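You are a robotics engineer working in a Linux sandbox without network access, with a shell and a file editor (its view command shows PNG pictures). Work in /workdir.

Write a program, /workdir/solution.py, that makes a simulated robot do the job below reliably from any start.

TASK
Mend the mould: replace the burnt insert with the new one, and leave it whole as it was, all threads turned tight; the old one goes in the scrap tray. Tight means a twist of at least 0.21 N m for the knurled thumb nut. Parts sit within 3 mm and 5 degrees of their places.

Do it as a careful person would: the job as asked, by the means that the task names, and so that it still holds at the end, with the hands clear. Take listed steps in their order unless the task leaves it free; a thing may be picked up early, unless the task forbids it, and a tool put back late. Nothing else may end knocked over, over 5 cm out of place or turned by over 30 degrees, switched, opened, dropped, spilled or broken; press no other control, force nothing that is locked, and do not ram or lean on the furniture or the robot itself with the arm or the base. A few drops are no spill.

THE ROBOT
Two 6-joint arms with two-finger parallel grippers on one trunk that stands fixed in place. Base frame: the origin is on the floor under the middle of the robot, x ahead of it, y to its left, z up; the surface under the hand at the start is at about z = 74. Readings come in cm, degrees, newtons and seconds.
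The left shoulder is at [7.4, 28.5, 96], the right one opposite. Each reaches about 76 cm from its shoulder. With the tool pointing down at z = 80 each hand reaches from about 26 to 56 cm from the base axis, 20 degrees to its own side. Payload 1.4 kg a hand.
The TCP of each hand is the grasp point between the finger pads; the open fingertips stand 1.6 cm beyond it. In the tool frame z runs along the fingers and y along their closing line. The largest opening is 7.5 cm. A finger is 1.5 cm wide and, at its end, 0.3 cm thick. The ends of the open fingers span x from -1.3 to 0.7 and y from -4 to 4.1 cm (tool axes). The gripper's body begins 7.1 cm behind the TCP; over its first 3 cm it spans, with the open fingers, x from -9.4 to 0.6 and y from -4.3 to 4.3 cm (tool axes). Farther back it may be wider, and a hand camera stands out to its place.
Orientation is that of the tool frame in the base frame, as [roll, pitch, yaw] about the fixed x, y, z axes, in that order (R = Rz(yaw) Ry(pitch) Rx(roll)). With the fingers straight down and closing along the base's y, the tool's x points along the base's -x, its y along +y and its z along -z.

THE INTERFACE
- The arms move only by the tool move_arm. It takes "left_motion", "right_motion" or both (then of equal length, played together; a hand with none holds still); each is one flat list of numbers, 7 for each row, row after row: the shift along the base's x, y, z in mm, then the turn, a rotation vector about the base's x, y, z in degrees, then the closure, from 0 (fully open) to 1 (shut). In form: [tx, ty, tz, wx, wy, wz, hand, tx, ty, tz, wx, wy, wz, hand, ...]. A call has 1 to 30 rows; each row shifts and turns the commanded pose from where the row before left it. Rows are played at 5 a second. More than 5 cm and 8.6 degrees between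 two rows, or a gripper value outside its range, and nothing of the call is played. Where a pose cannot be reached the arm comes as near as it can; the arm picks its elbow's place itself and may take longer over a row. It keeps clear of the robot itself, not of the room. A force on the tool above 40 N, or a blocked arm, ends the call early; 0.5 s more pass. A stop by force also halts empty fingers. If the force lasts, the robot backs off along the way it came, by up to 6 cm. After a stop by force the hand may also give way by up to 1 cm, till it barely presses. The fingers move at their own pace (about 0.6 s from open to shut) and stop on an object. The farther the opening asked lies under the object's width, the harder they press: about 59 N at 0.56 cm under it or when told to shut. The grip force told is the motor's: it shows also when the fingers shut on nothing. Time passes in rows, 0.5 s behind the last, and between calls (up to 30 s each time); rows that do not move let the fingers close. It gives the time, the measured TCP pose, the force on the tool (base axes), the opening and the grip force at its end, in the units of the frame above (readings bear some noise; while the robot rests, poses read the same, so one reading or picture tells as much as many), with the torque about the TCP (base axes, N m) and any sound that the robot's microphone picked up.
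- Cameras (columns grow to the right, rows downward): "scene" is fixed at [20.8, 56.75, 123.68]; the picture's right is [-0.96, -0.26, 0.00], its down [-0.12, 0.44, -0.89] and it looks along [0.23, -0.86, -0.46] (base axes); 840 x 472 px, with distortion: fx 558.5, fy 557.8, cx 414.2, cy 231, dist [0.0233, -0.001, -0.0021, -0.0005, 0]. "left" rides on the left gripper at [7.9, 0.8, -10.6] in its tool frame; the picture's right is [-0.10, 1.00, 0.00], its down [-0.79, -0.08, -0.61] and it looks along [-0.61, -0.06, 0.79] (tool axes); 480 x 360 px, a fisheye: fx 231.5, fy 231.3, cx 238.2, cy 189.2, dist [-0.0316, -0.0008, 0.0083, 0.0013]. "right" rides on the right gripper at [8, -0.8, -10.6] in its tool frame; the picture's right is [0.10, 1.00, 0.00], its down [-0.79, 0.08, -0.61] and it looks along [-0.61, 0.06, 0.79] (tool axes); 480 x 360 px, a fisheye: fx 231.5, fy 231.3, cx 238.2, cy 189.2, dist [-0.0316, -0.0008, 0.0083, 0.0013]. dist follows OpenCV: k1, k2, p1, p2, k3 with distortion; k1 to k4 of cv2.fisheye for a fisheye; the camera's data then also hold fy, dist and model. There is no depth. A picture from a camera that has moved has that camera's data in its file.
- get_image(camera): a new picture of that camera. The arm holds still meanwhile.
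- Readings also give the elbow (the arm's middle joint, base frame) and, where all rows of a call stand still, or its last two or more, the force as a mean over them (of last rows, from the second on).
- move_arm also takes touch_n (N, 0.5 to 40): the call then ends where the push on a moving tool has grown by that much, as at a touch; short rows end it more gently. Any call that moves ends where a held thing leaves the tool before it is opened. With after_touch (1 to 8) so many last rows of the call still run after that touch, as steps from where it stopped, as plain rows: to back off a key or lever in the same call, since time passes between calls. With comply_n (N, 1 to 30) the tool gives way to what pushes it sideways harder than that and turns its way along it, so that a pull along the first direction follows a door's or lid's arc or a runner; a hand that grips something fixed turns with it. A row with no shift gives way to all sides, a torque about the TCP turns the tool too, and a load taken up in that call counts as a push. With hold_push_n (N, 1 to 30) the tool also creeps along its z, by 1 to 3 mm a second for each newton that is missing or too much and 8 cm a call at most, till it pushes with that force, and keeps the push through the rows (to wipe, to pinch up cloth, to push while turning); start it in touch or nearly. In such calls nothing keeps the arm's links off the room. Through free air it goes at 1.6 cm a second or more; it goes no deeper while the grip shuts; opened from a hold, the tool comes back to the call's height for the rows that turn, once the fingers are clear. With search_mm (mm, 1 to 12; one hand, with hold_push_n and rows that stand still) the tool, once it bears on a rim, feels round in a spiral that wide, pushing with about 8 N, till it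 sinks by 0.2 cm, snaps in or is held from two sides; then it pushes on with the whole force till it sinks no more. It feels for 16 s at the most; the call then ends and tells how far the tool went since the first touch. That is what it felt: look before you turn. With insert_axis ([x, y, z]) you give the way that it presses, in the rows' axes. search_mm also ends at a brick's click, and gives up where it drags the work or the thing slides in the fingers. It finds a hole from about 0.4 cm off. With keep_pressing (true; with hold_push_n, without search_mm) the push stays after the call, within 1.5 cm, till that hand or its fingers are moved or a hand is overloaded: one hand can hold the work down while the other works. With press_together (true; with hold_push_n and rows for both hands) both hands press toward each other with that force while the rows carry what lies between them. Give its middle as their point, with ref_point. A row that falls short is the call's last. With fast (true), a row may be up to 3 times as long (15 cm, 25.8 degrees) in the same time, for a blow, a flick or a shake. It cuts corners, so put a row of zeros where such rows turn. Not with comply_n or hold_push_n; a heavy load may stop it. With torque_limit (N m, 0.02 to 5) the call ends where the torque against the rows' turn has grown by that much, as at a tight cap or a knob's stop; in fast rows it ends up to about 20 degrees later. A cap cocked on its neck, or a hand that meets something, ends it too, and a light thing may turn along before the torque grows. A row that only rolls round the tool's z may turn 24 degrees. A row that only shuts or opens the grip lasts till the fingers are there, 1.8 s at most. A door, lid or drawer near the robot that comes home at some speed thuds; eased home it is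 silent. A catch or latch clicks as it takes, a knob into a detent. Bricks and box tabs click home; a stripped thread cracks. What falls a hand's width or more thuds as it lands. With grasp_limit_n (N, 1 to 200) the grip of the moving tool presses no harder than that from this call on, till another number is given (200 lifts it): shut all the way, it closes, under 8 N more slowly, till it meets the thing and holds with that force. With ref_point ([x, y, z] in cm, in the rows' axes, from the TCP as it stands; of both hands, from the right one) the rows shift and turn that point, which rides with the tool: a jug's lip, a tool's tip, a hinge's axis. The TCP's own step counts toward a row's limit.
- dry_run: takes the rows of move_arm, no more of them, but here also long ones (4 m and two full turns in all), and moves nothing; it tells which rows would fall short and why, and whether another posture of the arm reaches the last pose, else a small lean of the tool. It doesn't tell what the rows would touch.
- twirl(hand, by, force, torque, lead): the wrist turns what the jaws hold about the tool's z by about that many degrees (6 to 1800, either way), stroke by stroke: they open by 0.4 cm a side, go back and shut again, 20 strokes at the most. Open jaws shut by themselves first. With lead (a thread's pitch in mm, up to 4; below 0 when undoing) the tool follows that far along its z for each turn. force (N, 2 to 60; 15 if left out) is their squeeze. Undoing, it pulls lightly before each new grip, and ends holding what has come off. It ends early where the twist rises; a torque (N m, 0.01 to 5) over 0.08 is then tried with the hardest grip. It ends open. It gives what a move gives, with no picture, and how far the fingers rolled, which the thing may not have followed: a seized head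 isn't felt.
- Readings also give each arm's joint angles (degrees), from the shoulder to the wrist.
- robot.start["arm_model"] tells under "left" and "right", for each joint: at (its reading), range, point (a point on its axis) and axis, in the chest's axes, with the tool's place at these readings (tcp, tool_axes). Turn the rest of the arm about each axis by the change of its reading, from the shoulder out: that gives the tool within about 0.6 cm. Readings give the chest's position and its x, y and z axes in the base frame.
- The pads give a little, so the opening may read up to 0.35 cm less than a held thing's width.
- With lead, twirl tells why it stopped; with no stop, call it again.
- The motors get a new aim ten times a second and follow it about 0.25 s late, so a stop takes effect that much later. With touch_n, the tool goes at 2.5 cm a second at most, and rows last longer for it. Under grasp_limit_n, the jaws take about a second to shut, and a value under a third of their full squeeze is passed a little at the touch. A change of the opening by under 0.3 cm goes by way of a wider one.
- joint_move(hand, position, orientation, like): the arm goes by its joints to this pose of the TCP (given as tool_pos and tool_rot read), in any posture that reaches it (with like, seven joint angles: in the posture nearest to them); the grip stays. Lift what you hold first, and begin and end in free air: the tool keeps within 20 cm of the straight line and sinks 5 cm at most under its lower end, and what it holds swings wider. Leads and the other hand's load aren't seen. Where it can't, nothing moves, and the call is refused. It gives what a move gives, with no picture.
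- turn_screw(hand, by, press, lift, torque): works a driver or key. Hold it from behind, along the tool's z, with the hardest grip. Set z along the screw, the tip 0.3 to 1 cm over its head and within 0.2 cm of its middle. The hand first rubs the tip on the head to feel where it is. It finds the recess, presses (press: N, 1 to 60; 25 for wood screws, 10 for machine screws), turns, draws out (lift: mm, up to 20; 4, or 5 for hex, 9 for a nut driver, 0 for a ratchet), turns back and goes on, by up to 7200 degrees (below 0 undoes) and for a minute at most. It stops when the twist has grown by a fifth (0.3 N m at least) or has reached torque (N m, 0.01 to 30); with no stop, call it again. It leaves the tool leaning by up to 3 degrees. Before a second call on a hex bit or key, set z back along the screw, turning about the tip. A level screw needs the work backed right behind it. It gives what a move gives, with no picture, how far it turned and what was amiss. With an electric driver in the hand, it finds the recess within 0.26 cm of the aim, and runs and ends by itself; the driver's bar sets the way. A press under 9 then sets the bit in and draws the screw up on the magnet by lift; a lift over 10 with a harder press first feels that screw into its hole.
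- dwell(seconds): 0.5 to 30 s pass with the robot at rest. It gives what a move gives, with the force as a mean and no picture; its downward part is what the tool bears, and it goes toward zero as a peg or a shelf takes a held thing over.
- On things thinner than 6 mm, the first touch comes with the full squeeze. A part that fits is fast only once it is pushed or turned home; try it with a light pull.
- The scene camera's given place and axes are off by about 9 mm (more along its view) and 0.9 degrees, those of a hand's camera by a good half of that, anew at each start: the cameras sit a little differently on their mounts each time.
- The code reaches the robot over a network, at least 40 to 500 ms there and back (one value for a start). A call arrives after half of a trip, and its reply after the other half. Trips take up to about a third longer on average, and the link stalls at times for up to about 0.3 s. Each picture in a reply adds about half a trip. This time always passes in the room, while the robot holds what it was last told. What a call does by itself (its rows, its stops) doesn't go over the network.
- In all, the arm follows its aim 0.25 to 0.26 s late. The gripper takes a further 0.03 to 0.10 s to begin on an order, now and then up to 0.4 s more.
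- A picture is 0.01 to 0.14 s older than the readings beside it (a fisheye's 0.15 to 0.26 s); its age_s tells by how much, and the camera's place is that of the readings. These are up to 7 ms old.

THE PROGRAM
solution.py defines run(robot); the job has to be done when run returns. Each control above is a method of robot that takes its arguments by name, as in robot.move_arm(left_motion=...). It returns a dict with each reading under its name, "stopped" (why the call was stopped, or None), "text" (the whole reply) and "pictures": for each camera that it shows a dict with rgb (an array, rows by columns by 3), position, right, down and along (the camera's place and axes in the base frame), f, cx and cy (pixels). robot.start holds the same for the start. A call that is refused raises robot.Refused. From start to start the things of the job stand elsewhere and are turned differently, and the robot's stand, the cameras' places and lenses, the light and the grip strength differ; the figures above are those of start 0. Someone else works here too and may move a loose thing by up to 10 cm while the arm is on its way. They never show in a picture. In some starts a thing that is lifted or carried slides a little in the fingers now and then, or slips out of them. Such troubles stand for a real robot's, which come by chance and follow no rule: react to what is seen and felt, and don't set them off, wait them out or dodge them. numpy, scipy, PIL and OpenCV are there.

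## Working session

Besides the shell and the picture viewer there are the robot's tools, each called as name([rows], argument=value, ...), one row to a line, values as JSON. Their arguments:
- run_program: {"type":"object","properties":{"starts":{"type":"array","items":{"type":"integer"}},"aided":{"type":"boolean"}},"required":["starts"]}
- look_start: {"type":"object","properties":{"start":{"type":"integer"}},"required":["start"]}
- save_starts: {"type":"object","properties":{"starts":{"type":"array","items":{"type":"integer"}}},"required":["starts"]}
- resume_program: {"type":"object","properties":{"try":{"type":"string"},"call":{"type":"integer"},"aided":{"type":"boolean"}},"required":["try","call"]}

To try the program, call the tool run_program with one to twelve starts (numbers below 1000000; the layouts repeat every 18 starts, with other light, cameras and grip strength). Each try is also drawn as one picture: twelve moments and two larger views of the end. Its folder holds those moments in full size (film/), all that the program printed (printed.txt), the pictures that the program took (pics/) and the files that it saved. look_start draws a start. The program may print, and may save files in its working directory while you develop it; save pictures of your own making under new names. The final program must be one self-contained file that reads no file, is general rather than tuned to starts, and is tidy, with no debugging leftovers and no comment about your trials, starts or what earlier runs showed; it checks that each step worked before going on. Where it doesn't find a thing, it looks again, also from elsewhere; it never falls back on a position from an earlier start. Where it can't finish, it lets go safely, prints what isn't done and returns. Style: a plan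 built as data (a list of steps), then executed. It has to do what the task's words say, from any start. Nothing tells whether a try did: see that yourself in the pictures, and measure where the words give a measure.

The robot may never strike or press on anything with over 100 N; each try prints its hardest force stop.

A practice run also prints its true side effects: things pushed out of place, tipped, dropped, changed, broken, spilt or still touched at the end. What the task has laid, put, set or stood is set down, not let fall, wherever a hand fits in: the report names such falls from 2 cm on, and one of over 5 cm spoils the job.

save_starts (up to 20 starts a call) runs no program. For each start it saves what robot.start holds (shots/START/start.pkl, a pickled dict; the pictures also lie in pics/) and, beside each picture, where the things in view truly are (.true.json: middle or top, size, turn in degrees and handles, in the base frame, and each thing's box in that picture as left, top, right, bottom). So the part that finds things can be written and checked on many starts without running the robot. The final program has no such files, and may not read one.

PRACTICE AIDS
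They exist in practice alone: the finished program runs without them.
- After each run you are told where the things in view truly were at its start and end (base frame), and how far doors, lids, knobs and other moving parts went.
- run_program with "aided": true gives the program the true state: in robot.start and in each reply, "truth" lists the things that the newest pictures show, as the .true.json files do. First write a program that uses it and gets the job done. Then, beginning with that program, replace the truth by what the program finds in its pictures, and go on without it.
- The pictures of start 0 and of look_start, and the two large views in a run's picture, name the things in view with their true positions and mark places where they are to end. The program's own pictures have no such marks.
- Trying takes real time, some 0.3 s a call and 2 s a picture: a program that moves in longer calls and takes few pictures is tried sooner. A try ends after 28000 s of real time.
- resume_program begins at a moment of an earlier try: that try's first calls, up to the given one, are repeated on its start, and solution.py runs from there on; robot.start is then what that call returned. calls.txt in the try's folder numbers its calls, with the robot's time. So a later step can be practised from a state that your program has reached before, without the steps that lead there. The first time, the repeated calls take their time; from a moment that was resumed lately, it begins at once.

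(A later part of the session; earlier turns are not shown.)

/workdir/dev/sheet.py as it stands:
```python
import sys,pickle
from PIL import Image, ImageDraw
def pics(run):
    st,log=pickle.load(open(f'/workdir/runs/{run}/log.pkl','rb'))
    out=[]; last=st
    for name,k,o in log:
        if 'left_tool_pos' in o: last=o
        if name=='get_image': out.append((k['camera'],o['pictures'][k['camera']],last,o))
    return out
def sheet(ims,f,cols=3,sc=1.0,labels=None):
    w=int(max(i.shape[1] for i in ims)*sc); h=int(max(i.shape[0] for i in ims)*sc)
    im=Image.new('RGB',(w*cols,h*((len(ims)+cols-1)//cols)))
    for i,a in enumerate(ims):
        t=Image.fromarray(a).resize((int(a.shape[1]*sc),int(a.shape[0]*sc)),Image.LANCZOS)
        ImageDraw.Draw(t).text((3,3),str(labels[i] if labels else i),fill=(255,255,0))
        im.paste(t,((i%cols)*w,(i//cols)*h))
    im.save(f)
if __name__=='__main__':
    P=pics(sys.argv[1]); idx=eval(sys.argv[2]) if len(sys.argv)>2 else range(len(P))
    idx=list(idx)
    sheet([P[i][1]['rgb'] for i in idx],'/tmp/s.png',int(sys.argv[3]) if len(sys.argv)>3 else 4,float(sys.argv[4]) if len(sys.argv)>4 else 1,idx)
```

```bash
cd /workdir/dev; cat src/60_moves.py
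```

```text
# ---------------------------------------------------------------- handling

Leg = namedtuple("Leg", "cost arm source grip goal")
NO_LEG = Leg(np.inf, None, None, None, None)
HOVER, SQUEEZE, PRESS = 3.2, 0.8, 0.75


def aloft(tool, height):
    """The shift that draws a tool up between whatever lies beside its open fingers."""
    up = np.array([0, 0, 1]) - tool[2, 1] * tool[:3, 1]
    return shift(*np.multiply.outer(up / norm(up), height))


class Worker:
    """Looks at the bench, and moves things on it with either arm."""

    def __init__(self, robot):
        self.link = Link(robot)
        self.arms = [Arm(self.link, side) for side in ("right", "left")]
        self.scene = Scene()

    # ---- moving the arms

    def travel(self, arm, goal):
        """Go to a pose on a way that keeps the hand and its load above everything."""
        start = arm.tool
        yaws = [arm.chain.bearing(frame) + arm.chain.roll(frame) for frame in (start, goal)]
        first, last = (spin(-yaw)[:3, :3] @ frame[:3, :3] for yaw, frame in zip(yaws, (start, goal)))
        tilting, way = rotvec(last @ first.T), goal[:3, 3] - start[:3, 3]
        count = int(max(norm(way), (abs(yaws[1] - yaws[0]) + norm(tilting)) / 2.5, 1))
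        steps = np.arange(count + 1)
        share = steps[:, None] / count
        path = shift(*(start[:3, 3] + share * way).T) @ spin(yaws[0] + share[:, 0] * (yaws[1] - yaws[0]))
        path = path @ pose(axes=rot(share * tilting) @ first)
        if self.scene.bare.any():
            room = self.scene.heights([arm.load], 1.5, 1.5 if arm.load else 3.5).headroom(apply(path, arm.outline))
            needed = np.minimum(path[:, 2, 3] - room + 1.6, TABLE_Z + 22)
            ramps = needed - 0.8 * np.maximum(np.abs(steps[:, None] - steps) - 2, 0)
            path[:, 2, 3] = np.maximum(path[:, 2, 3], ramps.max(1))
        arm.move(arm.aims([*path[:-1:2 if arm.load else 3], path[-1], goal]), 2.6 if arm.load else 4.0)

    def rest(self, arm):
        if norm(gap(arm.tool, arm.resting)[:3]) > 4:
            self.travel(arm, arm.resting)

    def make_way(self, arm):
        for other in self.arms:
            if other is not arm:
                self.rest(other)

    # ---- looking

    def look(self, arm, touching=False):
        """Take a picture and learn from it: the arm's true pose, the table, loose things, and how
        its load is held unless that is touching something."""
        scene, view = self.scene, arm.view()
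        if arm.load:
            view.hold_seen = not touching and scene.measure_hold(view, arm)
            arm.load.pose = arm.tool @ arm.hold
        fit = scene.sight_mould(view) if scene.mould.found else scene.find_mould(view)
        view.sure = fit is not None
        if fit:
            if not scene.mould.found:
                levelling = pose(axes=(spin(heading(fit.pose)) @ inverse(fit.pose))[:3, :3])
                x, y, _ = arm.tool[:3, 3] + apply(levelling, fit.pose[:3, 3] - arm.tool[:3, 3])
                scene.set_mould(shift(x, y, TABLE_Z) @ spin(heading(fit.pose)))
            tool = scene.mould.pose @ inverse(fit.pose) @ arm.tool
            lever = np.eye(6)
            lever[:3, 3:] = np.cross(np.eye(3), tool[:3, 3] - scene.mould.pose[:3, 3]).T * RAD
            arm.misreading.learn(arm.joints, gap(arm.reading, tool), 4 * lever @ fit.spread @ lever.T)
            view.eye = arm.tool @ arm.mount
            if arm.load:
                arm.load.pose = arm.tool @ arm.hold
            if scene.burnt.home is None:
                scene.spot_burnt(view)
        if arm.misreading.seen:
            scene.keep_track(view, arm.load)
            scene.map_table(view, arm.load)
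        return view

    def look_from(self, arm, goal):
        self.make_way(arm)
        if arm.opening < FULL_OPENING:
            arm.move([FULL_OPENING])
        self.travel(arm, goal)
        return self.look(arm)

    def outlooks(self):
        """Poses from which the hands see the whole bench."""
        spots = ((44, 12, 20, 8), (34, 8, 15, -5), (28, 30, 0, -12), (42, 44, 0, 0), (52, 28, 0, 15))
        return [(arm, shift(x, y * arm.outward, TABLE_Z + 22) @ hand_down(-yaw * arm.outward, tilt))
                for arm in self.arms for x, y, yaw, tilt in spots]

    def viewpoint(self, thing, back, height, aside):
        """A hand and its pose for looking at a thing from nearby, or None."""
        place, options = shift(*thing.pose[:2, 3], TABLE_Z + height), []
        for arm, tilt in itertools.product(self.arms, (12, 25)):
            goal = place @ spin(arm.chain.bearing(place) + aside) @ shift(-back) @ hand_down(0, tilt)
            room = self.scene.heights([], 1.0).headroom(apply(goal, hand_points(FULL_OPENING)))
            goal = shift(z=max(2.0 - room, 0)) @ goal
            cost = arm.strain(goal[None])[0] + 0.4 * (tilt + norm(gap(arm.tool, goal)[:3]))
            if cost < np.inf and room > -8:
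                options.append((cost, arm, goal))
        return min(options, key=lambda option: option[0])[1:] if options else None

    def inspect(self, thing):
        """Look at where a thing is believed to be from some sides, till it is seen well enough."""
        if thing.grade < PLAIN:
            thing.doubt()
        for count, spot in enumerate(((4, 13, 0), (1, 15, 50), (1, 15, -50), (10, 17, 0))):
            if thing.pose is None or thing.grade >= PLAIN - 0.03 * count:
                return
            viewpoint = self.viewpoint(thing, *spot)
            if viewpoint:
                view = self.look_from(*viewpoint)
                if thing.grade < PLAIN:
                    self.scene.locate(view, thing, least=max(thing.grade, FAIR))

    def find(self, thing):
        """Make sure where a thing is: look round its last place, then all over the bench."""
        self.inspect(thing)
        for arm, goal in self.outlooks():
            if thing.grade < FAIR + 0.08 * thing.upset:
                frame, fitted, grade = thing.pose, thing.fitted, thing.grade
                view = self.look_from(arm, goal)
                if thing.grade > grade or self.scene.locate(view, thing, least=max(grade, FAIR)):
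                    self.inspect(thing)
                if thing.grade <= grade:
                    thing.note(frame, fitted, grade)
        if not thing.found:
            raise Trouble(f"the {thing.name} is nowhere to be seen")
        thing.grade = max(thing.grade, PLAIN)

    # ---- choosing hands, grips and places

    def effort(self, arm, thing, frames, grips):
        """How awkward each grip is with the thing at each frame; infinite where it cannot be done."""
        tools = combined(frames, grips)
        effort, free = np.full(len(tools), np.inf), np.flatnonzero(lean(tools) > 125)
        points, heights = hand_points(thing.shape.opening(grips[0])), self.scene.heights([thing], 0.25)
        free = free[heights.headroom(apply(tools[free], points)) > 0.1]
        if len(free):
            strain = np.maximum(arm.strain(tools[free]), 0.6 * arm.strain(shift(z=HOVER + 1) @ tools[free]))
            tilt, roll = np.degrees(np.arcsin(tools[free, 2, :2])).T
            effort[free] = strain + 0.15 * np.abs(tilt + 8) + 0.2 * np.abs(roll)
        return effort.reshape(-1, len(grips))

    def parking(self, thing, near, turns, count=40):
        """Bare places on the table for a thing in some turns, with the cost of each: roomy and near
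        is best, and nuts keep out of the bar's way."""
        places = shift(*grid(np.arange(26, 60, 2), np.arange(-50, 41, 2)).T)
        frames = combined(places, thing.shape.grounded(turns))
        room = self.scene.heights([thing], 0).elbowroom(apply(frames, thing.shape.points))
        cost = 0.25 * norm(frames[:, :2, 3] - near[:2, 3]) + 2.5 * np.maximum(4.5 - room, 0)
        if thing.shape is NUT:
            cost += 8 * (np.abs(apply(inverse(self.scene.mould.pose), frames[:, :3, 3])[:, 1]) < 20)
        order = [i for i in np.argsort(cost) if room[i] > 1.2][:count * len(turns)]
        return frames[order], cost[order]

    def best_leg(self, thing, arms, grips, goals, costs):
        """The easiest way for one of the arms to take a thing to one of the goals with one grip."""
        best, sources = NO_LEG, thing.pose @ thing.shape.alike
        for arm in arms if len(goals) else ():
            taking = self.effort(arm, thing, sources, grips) + 0.02 * np.abs(heading(thing.shape.alike))[:, None]
            usable = np.flatnonzero(np.isfinite(taking).any(0))
            if len(usable):
                total = taking.min(0)[usable] + self.effort(arm, thing, goals, grips[usable]) + np.c_[costs]
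                goal, grip = np.unravel_index(total.argmin(), total.shape)
                if total[goal, grip] < best.cost:
                    source = sources[taking[:, usable[grip]].argmin()]
                    best = Leg(total[goal, grip], arm, source, grips[usable[grip]], goals[goal])
        return best

    def route(self, thing, goals, costs, arms, grips):
        """The next leg that takes a thing to one of the goals, and whether it gets there: it may
        end on the table instead, where another hand or grip can go on."""
        direct, relay = self.best_leg(thing, arms, grips, goals, costs), NO_LEG
        if direct.cost > 22:
            stops, effort = self.parking(thing, (thing.pose + goals[0]) / 2, spin(np.arange(0, 360, 30)), 60)
            onward = [self.effort(arm, thing, stops, grips) + self.effort(arm, thing, goals, grips).min(0)
                      for arm in arms]
            relay = self.best_leg(thing, self.arms, thing.shape.grips, stops, effort + np.min(onward, (0, 2)) + 10)
        if min(direct.cost, relay.cost) == np.inf:
            thing.doubt()
            raise Trouble(f"no hand can move the {thing.name} from where it is")
        return (direct, True) if direct.cost <= relay.cost else (relay, False)

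    def layovers(self, thing, turns):
        """Places before each shoulder, where the hands turn most freely, for a thing that is not yet
        upright. Each costs what it takes to right it from there."""
        yaws, stops, costs = spin(np.arange(0, 360, 20)), [], []
        for arm in self.arms:
            near = shift(42, 30 * arm.outward)
            frames, cost = self.parking(thing, near, combined(yaws, turns), 3)
            goals = self.parking(thing, near, combined(yaws, np.vstack(thing.shape.stages)), 2)[0]
            onward = [self.effort(arm, thing, frames, grips) + self.effort(arm, thing, goals, grips).min(0)
                      for grips in thing.shape.odd_grips]
            stops.append(frames)
            costs.append(cost + np.hstack(onward).min(1, initial=80) + 0.1 * norm(gap(thing.pose, frames)[:, :3]))
        return np.vstack(stops), np.hstack(costs)

    def righting_options(self, thing):
        """Stacks of grips, with goals and their costs, for getting a thing upright: at once if possible,
        else by way of a layover. If it lies too near something for a proper grip, it is pinched anyhow."""
        shape, yaws = thing.shape, spin(heading(thing.pose) + np.arange(0, 360, 20))
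        proper = [[shape.grips]] * bool(lean(thing.pose) < 4) + [shape.odd_grips]
        for stage, stacks in itertools.product(shape.stages, proper):
            frames, costs = self.parking(thing, thing.pose, combined(yaws, stage), 25 // len(stage))
            yield stacks, frames, costs + 0.03 * norm(gap(thing.pose, frames)[:, 3:])
        as_it_lies = pose(axes=thing.pose[None, :3, :3])
        yield shape.odd_grips, *self.layovers(thing, np.vstack([shape.halfway, as_it_lies]))
        yield shape.pinches(thing.pose), *self.layovers(thing, as_it_lies)

    def righting(self, thing):
        """The next leg towards standing a thing upright on the table."""
        for stacks, goals, costs in self.righting_options(thing):
            legs = [self.best_leg(thing, self.arms, grips, goals, costs) for grips in stacks]
            if any(leg.arm for leg in legs):
                return min(legs, key=lambda leg: leg.cost)
        thing.doubt()
        raise Trouble(f"no hand can take the {thing.name} from where it lies")

    # ---- taking

    def approach(self, arm, thing, grip):
        """Bring the open fingers round a thing, looking at it from just above first."""
        self.make_way(arm)
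        arm.move([thing.shape.opening(grip)])
        planned, up = thing.pose, aloft(thing.pose @ grip, np.linspace(HOVER, 0, 9))
        self.travel(arm, up[0] @ planned @ grip)
        for attempt in range(5):
            if attempt:
                arm.settle(up[0] @ thing.pose @ grip)
            view = self.look(arm)
            if not thing.fitted:
                self.check_place(view, thing, planned)
            miss = gap(arm.tool, up[0] @ thing.pose @ grip)
            allowed = 1 if thing.fitted or self.scene.stands(thing) else 3
            if attempt and norm(miss[:2]) < 0.18 * allowed and norm(miss[3:]) < allowed:
                break
        down = arm.aims(up @ thing.pose @ grip)
        arm.move([*down, *arm.circling(down[-1], 0.25, 8)], 0.6)
        if norm(gap(arm.tool, thing.pose @ grip)[:3]) > 0.6:
            thing.lose()
            raise Trouble(f"the fingers met something on the way down to the {thing.name}")

    def check_place(self, view, thing, planned):
        """See that a loose thing is still about at the planned pose, and note its exact one."""
        if not self.scene.locate(view, thing):
            thing.doubt()
            raise Trouble(f"the {thing.name} is not where it was")
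        alike = thing.pose @ (spin(np.arange(360)) if thing.shape is NUT else thing.shape.alike)
        changes = gap(planned, alike)
        nearest = norm(changes[:, 3:]).argmin()
        thing.pose = alike[nearest]
        if norm(changes[nearest, :3]) > 2.5 or norm(changes[nearest, 3:]) > 15:
            thing.upset = lean(thing.pose) > 4
            raise Trouble(f"the {thing.name} lies otherwise than it was seen before")

    @staticmethod
    def clasp(arm, thing, grip, squeeze=SQUEEZE):
        least, most = thing.shape.widths_in(grip)
        arm.move([least - squeeze])
        if not least - 0.38 < arm.width < most + 0.28:
            thing.lose()
            raise Trouble(f"the fingers did not close on the {thing.name}")

    @staticmethod
    def draw_up(arm, aims):
        """Play aims that raise the load. False, and back down, if it stays where it is."""
        start, level = arm.aim, arm.reading[2, 3]
        arm.move(aims, 0.8)
        if arm.reading[2, 3] - level > 0.4 * min(arm.aim[2, 3] - start[2, 3], HOVER):
            return True
        arm.move([start], 0.8)
        return False

    def lift(self, arm, thing, grip, height):
        """Take the clasped thing straight up. False if it stays where it is."""
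        arm.carry(thing, grip)
        up = arm.aims(shift(z=np.linspace(0, height, 7)) @ thing.pose @ grip)
        if not self.draw_up(arm, [*arm.circling(up, 0.15, 6), *arm.circling(up[-1], 0.2, 4)]):
            arm.carry(None)
            return False
        thing.note(arm.tool @ arm.hold)
        self.look(arm)
        return True

    def take(self, thing, leg):
        arm, on_mould = leg.arm, self.scene.near_mould(apply(thing.pose, thing.shape.middle), 0)
        thing.pose = leg.source
        try:
            self.approach(arm, thing, leg.grip)
            self.clasp(arm, thing, leg.grip)
            if not self.lift(arm, thing, leg.grip, 3.6 if on_mould else 2.8):
                thing.lose()
                raise Trouble(f"the {thing.name} does not come up")
        except Trouble:
            arm.shunned.append(leg.source @ leg.grip)
            raise
        if on_mould:
            self.skirt(arm, arm.tool)

    def skirt(self, arm, tool):
        """Carry an insert to the mould's side, level with a pose of the hand over its pocket, so that
        it does not pass over the other inserts."""
        goal = shift(*-7.5 * self.scene.home(arm.load)[:3, 0]) @ tool
        if arm.load.colour in DULL and arm.strain(goal[None])[0] < 20:
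            self.travel(arm, goal)

    def stand_up(self, thing):
        """See to it that a thing stands upright on the table."""
        for _ in range(4):
            self.find(thing)
            if self.scene.stands(thing) and self.scene.ground(thing) == TABLE_Z:
                return
            leg = self.righting(thing)
            self.take(thing, leg)
            self.set_down(leg.arm, leg.goal)
        raise Trouble(f"the {thing.name} does not stay upright")

    def fetch(self, thing, goals, costs, arms, grips):
        """Get a thing into a hand that can take it to one of the goals. Gives that leg."""
        for _ in range(4):
            self.find(thing)
            if not thing.fitted:
                self.stand_up(thing)
            leg, direct = self.route(thing, goals, costs, arms, grips)
            self.take(thing, leg)
            if direct:
                return leg
            self.set_down(leg.arm, leg.goal)
        raise Trouble(f"the {thing.name} cannot be brought within reach")

    # ---- putting

    def lower(self, arm, goal, level):
        """Lower the load till it bears, which it should do level cm above its pose goal.
        Tells how high it stays."""
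        height = arm.height_over(goal)
        for _ in range(8):
            level = min(level, height) - 0.55
            aims = arm.aims(shift(z=np.linspace(height, level, 7)) @ goal @ inverse(arm.hold), 0.15)
            arm.move(arm.circling(aims, 0.2, 6), 0.8)
            height = arm.height_over(goal)
            if height > level + 0.28:
                return height
            level = max(height - 0.6, 0)
        raise Trouble(f"nothing bears the {arm.load.name}")

    def wiggle(self, arm, goal, radius):
        """Press the load on where it bears, circling, and follow it down if it sinks."""
        height = arm.height_over(goal)
        aim = arm.aims(shift(z=height) @ goal @ inverse(arm.hold), PRESS)
        arm.move(arm.circling(aim, radius, int(30 * radius), 6), 0.8)
        if 0.2 < arm.height_over(goal) < height - 0.25:
            self.lower(arm, goal, arm.height_over(goal) - 0.3)

    def open_up(self, arm, opening):
        """Stop pressing, open the fingers and draw them out."""
        arm.carry(None)
        arm.move([arm.reading, opening, arm.shifted(arm.reading, aloft(arm.tool, HOVER))], 1.0)

    def let_go(self, arm):
        """Release the load, which has then to be seen anew."""
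        arm.load.note(arm.tool @ arm.hold, grade=0.0)
        arm.load.upset = lean(arm.load.pose) > 4
        self.open_up(arm, arm.width + PLAY)

    def set_down(self, arm, goal):
        """Put the load down on the table or in the tray, by touch."""
        thing, on_table = arm.load, apply(goal, arm.load.shape.points)[:, 2].min() < TABLE_Z + 0.1
        try:
            self.travel(arm, shift(z=3.5) @ goal @ inverse(arm.hold))
            view = self.look(arm)
            if on_table and not self.scene.vacant(view, thing, goal):
                raise Trouble(f"the place for the {thing.name} is taken")
            arm.move(arm.aims(shift(z=np.array([3, 2, 1])) @ goal @ inverse(arm.hold), 0.15), 0.8)
            if self.lower(arm, goal, 0) > 1.0:
                raise Trouble(f"something is in the way under the {thing.name}")
        except Trouble:
            if arm.load:
                self.scene.shun(thing, goal)
            raise
        self.let_go(arm)
        view = self.look(arm)
        if thing.grade < PLAIN:
            self.scene.locate(view, thing)

    def hover(self, arm, goal):
        """Hold the load at a pose, checked with the camera."""
        for _ in range(4):
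            arm.settle(goal @ inverse(arm.hold))
            view = self.look(arm)
            miss = gap(arm.load.pose, goal)
            if norm(miss[:2]) < 0.13 and abs(miss[2]) < 0.25 and norm(miss[3:]) < 0.8:
                break
        if not (view.sure and view.hold_seen):
            raise Trouble(f"the {arm.load.name} cannot be seen well enough in the fingers")

    def work_in(self, arm, goal, depth):
        """Wiggle the load for as long as it gets on, each time correcting where it strays.
        True once it is less than depth above goal."""
        lowest, stalls, correction = arm.height_over(goal), 0, np.zeros(2)
        while stalls < 3:
            self.wiggle(arm, shift(*correction) @ goal, (0.45, 0.7, 0.55)[stalls])
            self.look(arm, touching=True)
            height = arm.height_over(goal)
            if height < depth:
                return True
            correction = np.clip(correction + 0.7 * gap(arm.load.pose, goal)[:2], -0.45, 0.45)
            lowest, stalls = (height, 0) if height < lowest - 0.2 else (lowest, stalls + 1)
        return False

    def snug(self, arm, goal):
        """Whether the load, wiggled and pressed down, stays put when it is drawn to each side."""
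        self.wiggle(arm, goal, 0.45)
        aim, places = arm.aim, []
        for side in ((1, 0), (-1, 0), (0, 1), (0, -1)):
            arm.move([shift(*side) @ aim], 0.5)
            places.append((arm.tool @ arm.hold)[:2, 3])
        arm.move([aim])
        return np.ptp(places, axis=0).max() < 0.62

    def seat(self, arm, goal, entry):
        """Work the load into its place, or till it is held fast; entry is how much higher it stays
        if it misses that place. Each miss corrects the aim, and later tries feel round about."""
        thing, correction, depth = arm.load, np.zeros(2), 0.1 + 0.16 * entry
        above = shift(z=entry + 1.8) @ goal @ inverse(arm.hold)
        self.skirt(arm, above)
        self.travel(arm, above)
        self.look(arm)
        for aside in [(0, 0)] * 2 + list(circle((0, 0, 0), 0.18, 4)[:, :2]):
            if thing.shape is NUT and arm.slid:
                raise Trouble(f"the {thing.name} has slid in the fingers")
            target = shift(*aside) @ goal
            self.hover(arm, shift(z=entry + 0.55) @ target)
            self.lower(arm, shift(*correction) @ target, entry)
            self.look(arm, touching=True)
            miss = gap(thing.pose, target)
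            sunk = -miss[2] < depth and norm(miss[:2]) < 0.25 + 0.1 * entry or self.work_in(arm, target, depth)
            if norm(gap(thing.pose, goal)[:2]) < 0.35 + 0.25 * entry:
                if self.snug(arm, target) or self.snug(arm, target) if thing.shape is NUT else sunk:
                    return
            correction = np.clip(correction + 0.6 * miss[:2], -0.4, 0.4)
            if not self.draw_up(arm, arm.aims(shift(z=entry + 1.8) @ target @ inverse(arm.hold))):
                return
        raise Trouble(f"the {thing.name} does not go into its place")

    def park(self, arm):
        """Stand the load on a bare place nearby."""
        thing, now = arm.load, arm.tool @ arm.hold
        stages = [*thing.shape.stages, thing.shape.halfway, pose(axes=now[None, :3, :3])]
        for stage, count in itertools.product(stages, (30, 300)):
            frames, costs = self.parking(thing, now, combined(spin(np.arange(0, 360, 15)), stage), count // len(stage))
            costs += self.effort(arm, thing, frames, inverse(arm.hold)[None])[:, 0] + 0.02 * norm(gap(now, frames)[:, 3:])
            if np.isfinite(costs).any():
                return self.set_down(arm, frames[costs.argmin()])
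        raise Trouble(f"there is no room for the {thing.name}")

    # ---- after a trouble

    def recover(self):
        """Get both hands free and clear, and set down what they hold."""
        for arm in self.arms:
            if arm.load and arm.load.fitted:
                arm.play(arm.aims(arm.load.pose @ inverse(arm.hold)), 0.6)
                self.let_go(arm)
            room = self.scene.heights([arm.load], 1.0).headroom(apply(arm.tool, arm.outline))
            if room < 1.5 and arm.load:
                free = self.draw_up(arm, [arm.shifted(arm.aim, shift(z=HOVER))])
                if not free and self.scene.near_mould(arm.tool[:3, 3], 0):
                    self.let_go(arm)
            elif room < 1.5:
                self.open_up(arm, arm.width + 1.0 if arm.opening < arm.width - 0.2 else arm.opening)
            arm.regain()
            if arm.load:
                self.park(arm)

    def abandon(self):
        """As a last resort, lower each load right where it is till it bears, and let go."""
        for arm in self.arms:
            if arm.load:
                height = apply(arm.tool @ arm.hold, arm.load.shape.points)[:, 2].min() - TABLE_Z
                arm.play([arm.shifted(arm.aim, shift(z=-height - 0.5))], 0.5, touch_n=10)
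                self.let_go(arm)
```

```bash
cd /workdir/dev; cat src/70_job.py
```

```text
# ---------------------------------------------------------------- the job

Swing = namedtuple("Swing", "arm grip low high")
LIGHT_SQUEEZE, RUNNING_TWIST, FIRM_TWIST, TIGHT_TWIST = 0.4, 0.19, 0.33, 0.45


class Mender(Worker):
    """The steps of the job. Each looks at how things stand, so it can be run again after a trouble,
    and raises Trouble unless it has seen that it worked."""

    # ---- working at a stud

    def swing_for(self, nut):
        """The hand and grip that give the longest strokes round a nut's stud, and their ends."""
        home, yaws, best = self.scene.home(nut), span(180, 5), (0, None)
        for arm in self.arms:
            middle = arm.chain.bearing(home) - heading(home)
            easy = self.effort(arm, nut, self.on_stud(nut, middle + yaws, THREAD_LENGTH), NUT.grips) < 15
            for grip, usable in zip(NUT.grips, easy.T):
                runs = [list(run) for ok, run in itertools.groupby(range(len(yaws)), lambda i: usable[i]) if ok]
                low, high = yaws[max(runs, key=len)][[0, -1]] + (5, -5) if runs else (0, 0)
                low, high = max(low, (low + high) / 2 - 100), min(high, (low + high) / 2 + 100)
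                swing = Swing(arm, grip, middle + low, middle + high)
                merit = high - low - (180 - lean(grip)) - 0.3 * norm(home[:2, 3] - arm.chain.points[0, :2])
                if merit > best[0] and high - low > 50:
                    best = merit, swing
        if best[1] is None:
            raise Trouble(f"no hand can turn the {nut.name}")
        return best[1]

    def on_stud(self, nut, yaw, rise):
        return self.scene.home(nut) @ shift(z=rise) @ spin(yaw)

    def stroke(self, nut, swing, start, end, rise, press=0.0, lead=PITCH):
        """The aims of a stroke round the stud, which rises by lead for each turn."""
        yaws = np.linspace(start, end, int(abs(end - start) / 15) + 2)
        return swing.arm.aims(self.on_stud(nut, yaws, rise + (yaws - start) / 360 * lead) @ swing.grip, press)

    def swing_back(self, nut, swing, start, end, rise):
        arm, back = swing.arm, self.stroke(nut, swing, start, end, rise, lead=0)
        arm.move([back[0], 2 * NUT_RADIUS + 1.05, *back[1:], *arm.circling(back[-1], 0.25, 4)], 1.5, 17, fast=True)

    def study(self, nut, swing, start, end):
        """Look at the mould from along a stroke, so that the hand will keep to the stud's axis.
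        Gives the views."""
        self.make_way(swing.arm)
        swing.arm.move([2 * NUT_RADIUS + PLAY])
        views = []
        for yaw in (start, (start + end) / 2, end):
            self.travel(swing.arm, self.on_stud(nut, yaw, HOVER + THREAD_LENGTH) @ swing.grip)
            views.append(self.look(swing.arm))
        return views

    def check_nut(self, nut, swing, start, end):
        """How high the nut stands on its stud, as seen from along a stroke."""
        rises = [self.scene.measure_rise(view, nut) for view in self.study(nut, swing, start, end)]
        rises = [rise for rise in rises if rise is not None]
        if not rises:
            nut.lose()
            raise Trouble(f"the {nut.name} is not seen on its stud")
        self.scene.put_home(nut, np.median(rises))
        return np.median(rises)

    def reach_for(self, nut, swing, start, end):
        """Bring the fingers round a nut on its stud, at the start of a stroke. Gives its rise."""
        rise = max(self.check_nut(nut, swing, end, start), 0)
        nut.pose = self.on_stud(nut, start, rise)
        self.approach(swing.arm, nut, swing.grip)
        return rise

    def run_off(self, nut):
        """Turn a nut up its stud till it can be lifted off, and stand it on the table."""
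        arm, grip, low, high = swing = self.swing_for(nut)
        rise = self.reach_for(nut, swing, low, high)
        rise *= rise > 0.2
        for count in range(int(10 * 360 / (high - low))):
            self.clasp(arm, nut, grip)
            arm.move(self.stroke(nut, swing, low, high, rise, -0.15), 1.0, 16, fast=True)
            rise = min(rise + (high - low) / 360 * PITCH, THREAD_LENGTH)
            nut.pose = self.on_stud(nut, high, rise)
            if rise > THREAD_LENGTH - 0.08 and self.lift(arm, nut, grip, 2.4):
                return self.park(arm)
            self.swing_back(nut, swing, high, low, rise)
            if count == 0:
                self.look(arm)
        raise Trouble(f"the {nut.name} does not come off")

    def start_nut(self, nut, swing):
        """Set a loose nut on its stud and give it a first stroke. It is let go only if it stays on."""
        arm, grip, low, high = swing
        self.stand_up(nut)
        self.study(nut, swing, low, high)
        loose = self.on_stud(nut, high, THREAD_LENGTH)
        self.fetch(nut, loose[None], [0], [arm], grip[None])
        self.seat(arm, loose, STUD_TIP_Z - NUT_Z - THREAD_LENGTH)
        held = swing._replace(grip=inverse(arm.hold))
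        arm.move(self.stroke(nut, held, high, low, THREAD_LENGTH, PRESS, 0), 1.0, 16, fast=True)
        self.look(arm, touching=True)
        miss = gap(loose, nut.pose)
        if norm(miss[:2]) > 0.45 or not -0.5 < miss[2] < 0.3:
            raise Trouble(f"the {nut.name} has left its stud")
        arm.carry(None)
        self.scene.put_home(nut, THREAD_LENGTH)
        self.swing_back(nut, swing, low, high, THREAD_LENGTH)

    def tighten(self, nut, swing, rise):
        """Turn on in small steps with the hardest grip. True once the twist is that of a tight nut,
        or is firm and grows no more because the fingers slip."""
        arm, twists = swing.arm, []
        self.clasp(arm, nut, swing.grip)
        for yaw in np.arange(swing.high - 6, max(swing.high - 73, swing.low), -6):
            aim = arm.aims(self.on_stud(nut, yaw, rise) @ swing.grip)[0]
            arm.move([aim] * 4)
            twists.append(arm.twist)
            if twists[-1] > TIGHT_TWIST or len(twists) > 3 and min(twists[-4:]) > FIRM_TWIST:
                print(f"The {nut.name} is turned with {twists[-1]:.2f} N m.")
                self.open_up(arm, 2 * NUT_RADIUS + PLAY)
                return True
        self.swing_back(nut, swing, yaw, swing.high, rise)
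        return False

    # ---- the steps

    def survey(self):
        for arm in self.arms[::-1]:
            self.rest(arm)
        for arm in self.arms:
            for y, tilt in ((34, -15), (24, -20), (40, -8)):
                self.travel(arm, shift(27, y * arm.outward, TABLE_Z + 18) @ hand_down(0, tilt))
                if arm.calibrate():
                    break
            self.rest(arm)
        for arm, goal in self.outlooks():
            self.look_from(arm, goal)
        if not self.scene.burnt.found:
            raise Trouble("no mould with a burnt insert is to be seen")
        self.find(self.scene.spare)
        self.find(self.scene.tray)
        self.scene.foreign = ~self.scene.bare

    def unscrew(self, name):
        nut = self.scene.named(name)
        self.find(nut)
        if nut.fitted:
            self.run_off(nut)
        self.stand_up(nut)

    def lay_aside(self, name):
        self.stand_up(self.scene.named(name))

    def scrap(self, name):
        thing, tray = self.scene.named(name), self.scene.tray

        def in_tray():
            self.find(tray)
            self.find(thing)
            place = apply(inverse(tray.pose) @ thing.pose, thing.shape.middle)
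            return np.abs(place[:2]).max() < 4.7 and place[2] < 3.3

        def places():
            x, y, yaw = grid(span(2, 1), span(2, 1), np.arange(0, 360, 15)).T
            inside = np.abs(apply(shift(x, y) @ spin(yaw), thing.shape.points)[..., :2]).max((1, 2)) < 4.5
            frames = (tray.pose @ shift(x, y, 0.4) @ spin(yaw))[inside]
            room = self.scene.heights([thing, tray], 0).elbowroom(apply(frames, thing.shape.filling))
            return frames, 1.5 * np.hypot(x, y)[inside] + 20 * np.maximum(0.8 - room, 0)

        if in_tray():
            return
        _, arm, _, _, goal = self.fetch(thing, *places(), self.arms, thing.shape.grips)
        self.travel(arm, shift(z=4.2) @ goal @ inverse(arm.hold))
        if not self.scene.locate(self.look(arm), tray, least=FAIR - 0.1):
            tray.doubt()
            raise Trouble("the scrap tray is not where it was")
        frames, costs = places()
        costs += self.effort(arm, thing, frames, inverse(arm.hold)[None])[:, 0] + 0.05 * norm(gap(goal, frames)[:, 3:])
        if not np.isfinite(costs).any():
            raise Trouble("the scrap tray is out of this hand's reach")
        self.set_down(arm, frames[costs.argmin()])
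        if not in_tray():
            raise Trouble(f"the {thing.name} is not in the tray")

    def fit(self, name, entry):
        scene, thing = self.scene, self.scene.named(name)
        self.find(thing)
        if not scene.at_home(thing):
            leg = self.fetch(thing, scene.home(thing)[None], [0], self.arms, thing.shape.grips)
            self.seat(leg.arm, leg.goal, entry)
            self.let_go(leg.arm)
            self.find(thing)
            if not scene.at_home(thing):
                raise Trouble(f"the {thing.name} does not sit in its place")
        scene.put_home(thing)

    def screw_on(self, name):
        nut = self.scene.named(name)
        self.find(nut)
        arm, grip, low, high = swing = self.swing_for(nut)
        if nut.fitted:
            rise = self.reach_for(nut, swing, high, low)
        else:
            self.start_nut(nut, swing)
            rise = THREAD_LENGTH
        to_go = rise
        for _ in range(int(10 * 360 / (high - low))):
            self.clasp(arm, nut, grip, LIGHT_SQUEEZE)
            press = PRESS if rise > THREAD_LENGTH - 0.2 else 0.1
            arm.move(self.stroke(nut, swing, high, low, rise, press), 1.0, 16, fast=True)
            to_go -= (high - low) / 360 * PITCH
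            rise, down = max(to_go, 0.1), to_go < 0 or arm.twist > RUNNING_TWIST
            self.swing_back(nut, swing, low, high, rise)
            if down and self.tighten(nut, swing, rise):
                if self.check_nut(nut, swing, high, low) < 0.22:
                    return
                self.run_off(nut)
                raise Trouble(f"the {nut.name} jammed on its way down")
        raise Trouble(f"the {nut.name} does not get tight")

    def withdraw(self):
        self.recover()
        for arm in self.arms:
            self.rest(arm)


Step = namedtuple("Step", "aim action arguments")
PLAN = [
    Step("find the mould, the new insert and the tray", Mender.survey, ()),
    Step("take off the right nut", Mender.unscrew, ("right nut",)),
    Step("take off the left nut", Mender.unscrew, ("left nut",)),
    Step("lift off the clamp bar", Mender.lay_aside, ("clamp bar",)),
    Step("put the burnt insert in the scrap tray", Mender.scrap, ("burnt insert",)),
    Step("fit the new insert", Mender.fit, ("new insert", BLOCK_Z - SEAT_Z)),
    Step("put the clamp bar back", Mender.fit, ("clamp bar", STUD_TIP_Z - BAR_Z)),
    Step("screw the left nut tight", Mender.screw_on, ("left nut",)),
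    Step("screw the right nut tight", Mender.screw_on, ("right nut",)),
    Step("take the hands away", Mender.withdraw, ()),
]
LET_GO = Step("let go", Mender.abandon, ())
ATTEMPTS = 10


def carry_out(mender, step, attempts=ATTEMPTS):
    for attempt in range(attempts):
        try:
            if attempt:
                mender.recover()
            step.action(mender, *step.arguments)
            return True
        except (Trouble, ValueError, IndexError) as trouble:  # a picture may also defeat the fitting
            print(f"Trying to {step.aim}: {trouble}.")
    return False


def run(robot):
    mender = Mender(robot)
    for number, step in enumerate(PLAN):
        if not carry_out(mender, step):
            if not carry_out(mender, PLAN[-1], 2):
                carry_out(mender, LET_GO, 1)
                carry_out(mender, PLAN[-1], 2)
            print("Not done: " + "; ".join(left.aim for left in PLAN[number:-1] or PLAN[-1:]) + ".")
            return
    print("The mould is mended.")
```

```bash
cd /workdir/dev; cat t10.py; echo ------; cat t9.py; echo -----; cat x_slip.py; echo ----; cat x_dev.py; echo; cat hn.py
```

```text
"""evaluate locate on fallen things: python3 t10.py nut|ert|bar step offset"""
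from hn import *
from collections import Counter,defaultdict
cases=pickle.load(open('/tmp/fallen.pkl','rb')); kind=sys.argv[1]
by=defaultdict(list)
for c in cases:
    if c[2].endswith(kind): by[c[0]].append(c)
sel=[c for r in by for c in by[r][:int(sys.argv[2])]][int(sys.argv[3])::2]
res=Counter(); t0=time.process_time(); bad=[]
for run,c,name,centre,tilt in sel:
    try: sc,v,arm,T=setup(run,c)
    except Exception as e: continue
    th=sc.named(name); x=[t for t in T if t['name']==NAMES.get(name,name) and t['centre']==list(centre)]
    if not x or norm(x[0]['at']-v.eye[:3,3])>26: continue
    at=v.pixels(x[0]['at'][None]+grid(*[(-1,1)]*3))
    if v.shows(at).mean()<0.9: continue
    th.note(shift(*x[0]['at']+(1,1,5))@turn(0,20),grade=0.0); th.upset=True; LAST.clear()
    ok=sc.locate(v,th); e=apply(th.pose,th.shape.middle)-x[0]['at']
    r='none' if not ok else 'good' if abs(lean(th.pose)-tilt)<12 and norm(e)<2 else 'wrong'
    res[r]+=1; res[r+' sum']+=round(th.grade,2)
    if r!='good' : bad.append((run,c,name)); print(run,c,r,tilt,f"{lean(th.pose):.0f} {th.grade:.2f} d{norm(x[0]['at']-v.eye[:3,3]):.0f}",e if ok else '',LAST)
print(dict(res),f"{(time.process_time()-t0)/len(sel):.1f}s each")
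pickle.dump(bad,open(f'/tmp/bad{sys.argv[3]}.pkl','wb'))
------
"""collect views of fallen loose things"""
from hn import *
import re,os
cases=[]
for run in sorted(os.listdir('/workdir/runs')):
    if run[:3] not in('022','023','024','025','026','027','028') or not os.path.exists(f'/workdir/runs/{run}/views.pkl'): continue
    for l in open(f'/workdir/runs/{run}/trace.txt',errors='ignore'):
        m=re.match(r'\s*[\d.]+ c(\d+)\s+locate -> (left nut|right nut|burnt insert|new insert|clamp bar)  (True|False) .*? true \[(.*?)\] yaw (\S+) tilt (\d+)',l)
        if m and int(m[6])>8: cases.append((run,int(m[1]),m[2],eval(m[4]),int(m[6])))
cases=list({(c[0],c[1],c[2]):c for c in cases}.values())
pickle.dump(cases,open('/tmp/fallen.pkl','wb'))
from collections import Counter
print(Counter((c[2][-3:],int(round(c[4]/22.5)*22.5)) for c in cases)); print(Counter((c[0],c[2]) for c in cases))
-----
# ---- experiment: let loads go at random rows, to practise the recovery
SL=dict(rng=None,done={},left=None,load=None)
_real=Link.call
def _slipping(self,control,**k):
    m=DEV['m']
    if control!='move_arm' or m is None or k.get('fast'): return _real(self,control,**k)
    if SL['rng'] is None: SL['rng']=np.random.default_rng(int(abs(self.reply['time_s']*1000+self.reply['right_tool_pos'][0]*1e5)))
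    rng=SL['rng']; key=next(a for a in k if a.endswith('_motion')); arm=m.arms[key[0]=='l']; cfg=json.load(open('/workdir/dev/cfg.json'))
    if arm.load is None: SL['load']=None; return _real(self,control,**k)
    names=[f.name for f in traceback.extract_stack()]
    back='fit' in names or 'screw_on' in names; tag=(arm.load.name,back)
    if SL['load'] is not arm.load:
        SL['load']=arm.load; p=cfg.get('p_nut',.15) if arm.load.shape is NUT else cfg.get('p',.8)
        go=SL['done'].get(tag,0)<cfg.get('max',1) and rng.random()<p
        SL['left']=int(rng.integers(*(cfg.get('rows_back',[14,60]) if back else cfg.get('rows_off',[5,28])))) if go else None
    rows=np.reshape(k[key],(-1,7))
    if SL['left'] is None or 'lower' in names or 'wiggle' in names: return _real(self,control,**k)
    if SL['left']>=len(rows): SL['left']-=len(rows); return _real(self,control,**k)
    n=SL['left']; SL['left']=None; SL['done'][tag]=SL['done'].get(tag,0)+1; c=rows[-1,6]
    if n: _real(self,control,**{key:rows[:n].ravel().tolist()})
    tr('INJECT',arm.load.name,pz(arm.tool@arm.hold))
    o=_real(self,control,**{key:[0]*6+[max(c-1.4/7.5,0)]+([0]*6+[max(c-1.4/7.5,0)])*3+[0]*6+[c]})
    return dict(o,stopped='let go for practice')
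Link.call=_slipping
----
# ---- development only: tracing, logging, resuming
import pickle,time,json,os,traceback,copy
np.set_printoptions(precision=2,suppress=True,linewidth=220)
DEV=dict(log=[],truth={},m=None,f=None,depth=0,n=0)
def tr(*a):
    m=DEV['m']
    if DEV['f']: print(f"{m.link.reply['time_s']:6.1f} c{DEV['n']}",'  '*DEV['depth']+' '.join(str(x) for x in a),file=DEV['f'],flush=True)
def dev_truth(thing):
    names={'right nut':'knurled thumb nut','left nut':'knurled thumb nut','new insert':'insert'}
    c=[t for t in DEV['truth'] if t['name']==names.get(thing.name,thing.name)]
    if not c or thing.pose is None: return ''
    sc=DEV['m'].scene; back=DEV.get('M',np.eye(4))@inverse(sc.mould.pose) if 'M' in DEV else np.eye(4)
    p=apply(back@thing.pose,thing.shape.middle); t=min(c,key=lambda t:norm(p-t['centre']))
    return f"[{thing.name} true {t['centre']} yaw {t['yaw']} tilt {t['tilt']} est-true {p-t['centre']} lean {lean(thing.pose):.1f}]"
_call=Link.call
def _logged(self,control,**k):
    o=_call(self,control,**k); DEV['log'].append((control,k,{a:b for a,b in o.items() if a!='pictures'})); DEV['n']+=1
    if o.get('truth'): DEV['truth']=o['truth']
    ex=[l for l in o['text'].split('\n') if l and not l.startswith(('stops so far','left_','right_','chest','time_s','left joints','right joints','picture'))] if control!='get_image' else []
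    if ex: tr('  !!',ex)
    return o
Link.call=_logged
def traced(cls,name,after=None,before=None):
    f=getattr(cls,name)
    def g(self,*a,**k):
        if before: tr(name,before(self,*a,**k)); DEV['depth']+=1
        try: r=f(self,*a,**k)
        finally:
            if before: DEV['depth']-=1
        if after:
            s=after(self,r,*a,**k)
            if s: tr(name,'->',s)
        return r
    setattr(cls,name,g)
def fs(f): return 'None' if f is None else f"{f.share:.2f}/{f.count}"
def pz(T): return f"{T[:3,3]} yaw {heading(T):.0f} tilt {-np.degrees(np.arcsin(T[2,0])):.0f}"
for n in('sight_mould','find_mould'):
    def keep(s,r,*a): DEV['fit']=r
    traced(Scene,n,keep)
KIND={ON_TABLE:'T',NEAR_TABLE:'N',IN_PLACE:'P',ASKEW:'A',LYING:'L',WEDGED:'W'}
def _bf(s,r,view,thing,starts,sigma,*a): DEV['bf']=DEV.get('bf','')+(f" {KIND[sigma]}{r[0]:.2f}" if r[0] else '')
traced(Scene,'best_fit',_bf)
_look=Worker.look
def look(self,arm,**k):
    T,h=arm.tool,arm.hold; DEV['bf']=''; t=time.process_time(); v=_look(self,arm,**k)
    DEV.setdefault('views',{})[DEV['n']]=(v.eye,[(x.name,x.pose) for x in self.scene.things()])
    tr('look',arm.side[0],pz(arm.tool),fs(DEV.get('fit')),gap(T,arm.tool),*(['hold',v.hold_seen,'SLID'*bool(arm.slid),gap(h,arm.hold),dev_truth(arm.load)] if arm.load else []),f"{time.process_time()-t:.1f}s"); DEV['bf']=''
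    return v
Worker.look=look
def _loc(s,r,view,thing,thorough=True,*a,**k):
    b,DEV['bf']=DEV['bf'],''
    return f"{thing.name} {'' if thorough else 'passing'} {r} {thing.grade:.2f} {'fitted'*bool(thing.fitted)} <{b}> {dev_truth(thing)}" if r or thorough else ''
traced(Scene,'locate',_loc)
def _mr(s,r,view,thing):
    b,DEV['bf']=DEV['bf'],''
    return f"{r if r is None else round(r,2)} {b} {dev_truth(thing)}"
traced(Scene,'measure_rise',_mr)
traced(Arm,'settle',lambda s,r,goal,*a:f"miss {gap(s.tool,goal)} lead {s.lead}")
traced(Arm,'calibrate',lambda s,r:f"{r} {s.mount[:3,3]}")
def lg(l): return f"{l.arm.side} cost {l.cost:.1f} from {pz(l.source@l.grip)} to {pz(l.goal@l.grip)} lean {lean(l.source):.0f}>{lean(l.goal):.0f}"
traced(Worker,'route',lambda s,r,thing,*a:f"{thing.name} direct {r[1]} {lg(r[0])}")
traced(Worker,'righting',lambda s,r,thing,*a:f"{thing.name} {lg(r)}")
traced(Mender,'tighten',lambda s,r,nut,*a:f"{r} {dev_truth(nut)}",lambda s,*a:'')
traced(Worker,'wiggle',lambda s,r,arm,goal,*a:f"{a} {gap(goal,arm.tool@arm.hold)}")
traced(Worker,'snug',lambda s,r,arm,goal:f"{r} {gap(goal,arm.tool@arm.hold)}")
traced(Worker,'lower',lambda s,r,arm,goal,*a:f"{np.array(a)} {r:.2f} off {gap(goal,arm.tool@arm.hold)} F {arm.read('contact_force')}")
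traced(Worker,'lift',lambda s,r,arm,thing,*a:f"{r} {dev_truth(thing)}")
Worker.clasp=(lambda f:lambda s,*a:f(*a))(Worker.clasp)
traced(Worker,'clasp',lambda s,r,arm,thing,*a:f"w {arm.width} {arm.read('grip_force')}N {dev_truth(thing)}")
traced(Worker,'approach',lambda s,r,arm,thing,grip:f"miss {gap(arm.tool,thing.pose@grip)}",lambda s,arm,thing,grip:thing.name)
traced(Worker,'set_down',None,lambda s,arm,goal:f"{arm.load.name} {pz(goal)}")
traced(Worker,'seat',None,lambda s,arm,*a:arm.load.name)
traced(Worker,'recover',None,lambda s:'')
traced(Mender,'swing_for',lambda s,r,nut:f"{r.arm.side} tilt {180-lean(r.grip):.0f} {r.low:.0f}..{r.high:.0f}")
def _play(s,r,aims,*a,**k):
    if (k.get('fast') or len(aims)==4) and s.read('grip_force')>5: return f"lag {gap(s.reading,s.aim)} yaw {heading(s.tool):.0f} z {s.reading[2,3]:.2f} F {s.read('contact_force')} T {s.twist:.2f} w {s.width}"
traced(Arm,'play',_play)
_init=Trouble.__init__
def _tinit(s,*a): _init(s,*a); tr('TROUBLE',*a)
Trouble.__init__=_tinit
def carry_out(mender,step,attempts=ATTEMPTS):
    for attempt in range(attempts):
        try:
            if attempt: mender.recover()
            step.action(mender,*step.arguments); return True
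        except Trouble as t: print(f"Trying to {step.aim}: {t}.")
        except (ValueError,IndexError) as t: print('EXCEPTION',t); tr(traceback.format_exc())
    return False
def dev_state(m):
    sc=m.scene; one=lambda t:(t.pose,t.fitted,t.home,t.grade)
    return dict(things={k:([one(t) for t in v] if isinstance(v,list) else one(v)) for k,v in vars(sc).items() if k not in('bare','foreign')},bare=sc.bare.copy(),foreign=sc.foreign,
        arms=[(a.mount,a.aim,a.lead,a.opening,list(a.misreading.seen)) for a in m.arms],M=DEV.get('M'))
def dev_restore(m,s):
    sc=m.scene; sc.bare=s['bare']; sc.foreign=s.get('foreign',sc.foreign); del sc.inserts[len(s['things']['inserts']):]
    if s.get('M') is not None: DEV['M']=s['M']
    for k,v in s['things'].items():
        for t,x in zip(getattr(sc,k),v) if isinstance(v,list) else [(getattr(sc,k),v)]:
            t.pose,t.fitted,t.home,t.grade=x
            if np.ndim(t.grade): t.grade=float(t.pose is not None)
    if sc.spare.home is not None: sc.spare.home=sc.burnt.home
    for a,(a.mount,a.aim,a.lead,a.opening,seen) in ((a,x) for a,x in zip(m.arms,s['arms'])):
        if seen: a.misreading.seen=seen[:-1]; a.misreading.learn(*seen[-1])
class Proxy:
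    def __init__(s,r,start): s.r=r; s.start=start; s.Refused=r.Refused
    def __getattr__(s,n): return getattr(s.r,n)
def run(robot):
    first,last,start=0,len(PLAN),robot.start; states={}
    cfg=json.load(open('/workdir/dev/cfg.json')); last=cfg.get('last',last)
    if robot.start['time_s']>0:
        start,old=pickle.load(open(f"/workdir/runs/{cfg['from']}/states.pkl",'rb'))
        first=min(old,key=lambda k:abs(old[k][1]-robot.start['time_s'])); m=Mender(Proxy(robot,start)); m.link.reply=robot.start; dev_restore(m,old[first][2]); DEV['n']=old[first][0]
    else:
        m=Mender(robot)
        b=[t for t in start.get('truth',[]) if t['name']=='clamp bar']
        if b: DEV['M']=shift(*b[0]['centre'][:2],74)
    DEV['m']=m; DEV['f']=open('trace.txt','w')
    try:
        for i in range(first,last):
            states[i]=(DEV['n'],m.link.reply['time_s'],dev_state(m)); tr('STEP',i,PLAN[i].aim)
            if not carry_out(m,PLAN[i]): print('FAILED at',PLAN[i].aim); carry_out(m,PLAN[-1]); break
        else: states[last]=(DEV['n'],m.link.reply['time_s'],dev_state(m)); print('done')
    except Exception: tr(traceback.format_exc()); print(traceback.format_exc()[-400:])
    finally:
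        pickle.dump((start,states),open('states.pkl','wb')); pickle.dump((start,DEV['log']),open('log.pkl','wb')); pickle.dump(DEV.get('views'),open('views.pkl','wb'))

"""offline harness: setup(run,call) -> scene with the poses known then, view (gripper masked), truth in the scene's frame"""
import build,sys,pickle,json,time,glob,functools; exec(build.source())
from sh import picmap
from PIL import Image
from sheet import sheet
np.set_printoptions(precision=2,suppress=True,linewidth=200)
@functools.lru_cache(2)
def data(run):
    d=f'/workdir/runs/{run}/'; st,log=pickle.load(open(d+'log.pkl','rb'))
    return picmap(run),pickle.load(open(d+'views.pkl','rb')),st,log,pickle.load(open(d+'states.pkl','rb'))[1]
NAMES={'right nut':'knurled thumb nut','left nut':'knurled thumb nut','new insert':'insert'}
class A: pass
def setup(run,c):
    M,views,st,log,states=data(run); j=json.load(open(M[c][:-4]+'.json')); j['rgb']=np.array(Image.open(M[c]).convert('RGB')); v=View(j)
    v.eye,poses=views[c][:2]; side=log[c-1][1]['camera']; S=states[max(states)][2]; arm=A(); arm.side=side; arm.mount=S['arms'][side=='left'][0]; arm.tool=v.eye@inverse(arm.mount)
    r=next(o for _,_,o in log[c-1::-1] if side+'_width' in o); arm.width=r[side+'_width']; arm.force=r[side+'_grip_force']
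    tone=View(st['pictures'][side]).tone_at(grid(np.arange(20, 34), span(36, 1), [TABLE_Z])); v.colours=colour_masks(v.rgb,tone); v.rgb*=np.exp(5-tone[2])
    v.free&=~v.cover([apply(arm.tool,p) for p in gripper_pieces(side,arm.width)],1)
    sc=Scene(); P=dict(poses)
    if 'mould' not in P: return None
    sc.set_mould(P['mould']); sc.burnt.home=sc.spare.home=sc.inserts.pop(1).home
    for t in(sc.bar,*sc.nuts,sc.burnt,sc.spare,sc.tray):
        t.pose=None; t.doubt()
        if t.name in P: t.note(P[t.name],t.home is not None and norm(gap(P[t.name],sc.home(t))[:2])<.02)
    sc.bare=S['bare']
    fit=sc.sight_mould(v); v.sure=fit is not None; v.fit=fit
    back=sc.mould.pose@inverse(S['M']); T=[]
    for t in log[c-1][2].get('truth',[]):
        if 'centre' in t: T.append(dict(t,at=apply(back,np.array(t['centre'],float))))
    return sc,v,arm,T
def err(t,T):
    p=apply(t.pose,t.shape.middle); c=[x for x in T if x['name']==NAMES.get(t.name,t.name)]
    if not c: return None,None
    x=min(c,key=lambda x:norm(x['at']-p)); return p-x['at'],x
def draw(v,things,k=1,box=None):
    im=cv2.resize(v.rgb.astype(np.uint8),None,fx=k,fy=k,interpolation=cv2.INTER_CUBIC)
    for t in things:
        for p in v.pixels(moved(t.pose,t.shape.visible(t.pose,v.eye[:3,3]))[:,:3]): cv2.circle(im,tuple(np.round((p+.5)*k-.5).astype(int).tolist()),1,(255,0,255),-1)
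    return im
LAST=[]
_bf=Scene.best_fit
def bf(s,v,t,st,sig,tk):
    r=_bf(s,v,t,st,sig,tk); LAST.append(({ON_TABLE:'T',NEAR_TABLE:'N',IN_PLACE:'P',ASKEW:'A',LYING:'L',WEDGED:'W'}[sig],round(float(r[0]),2))); return r
Scene.best_fit=bf
```

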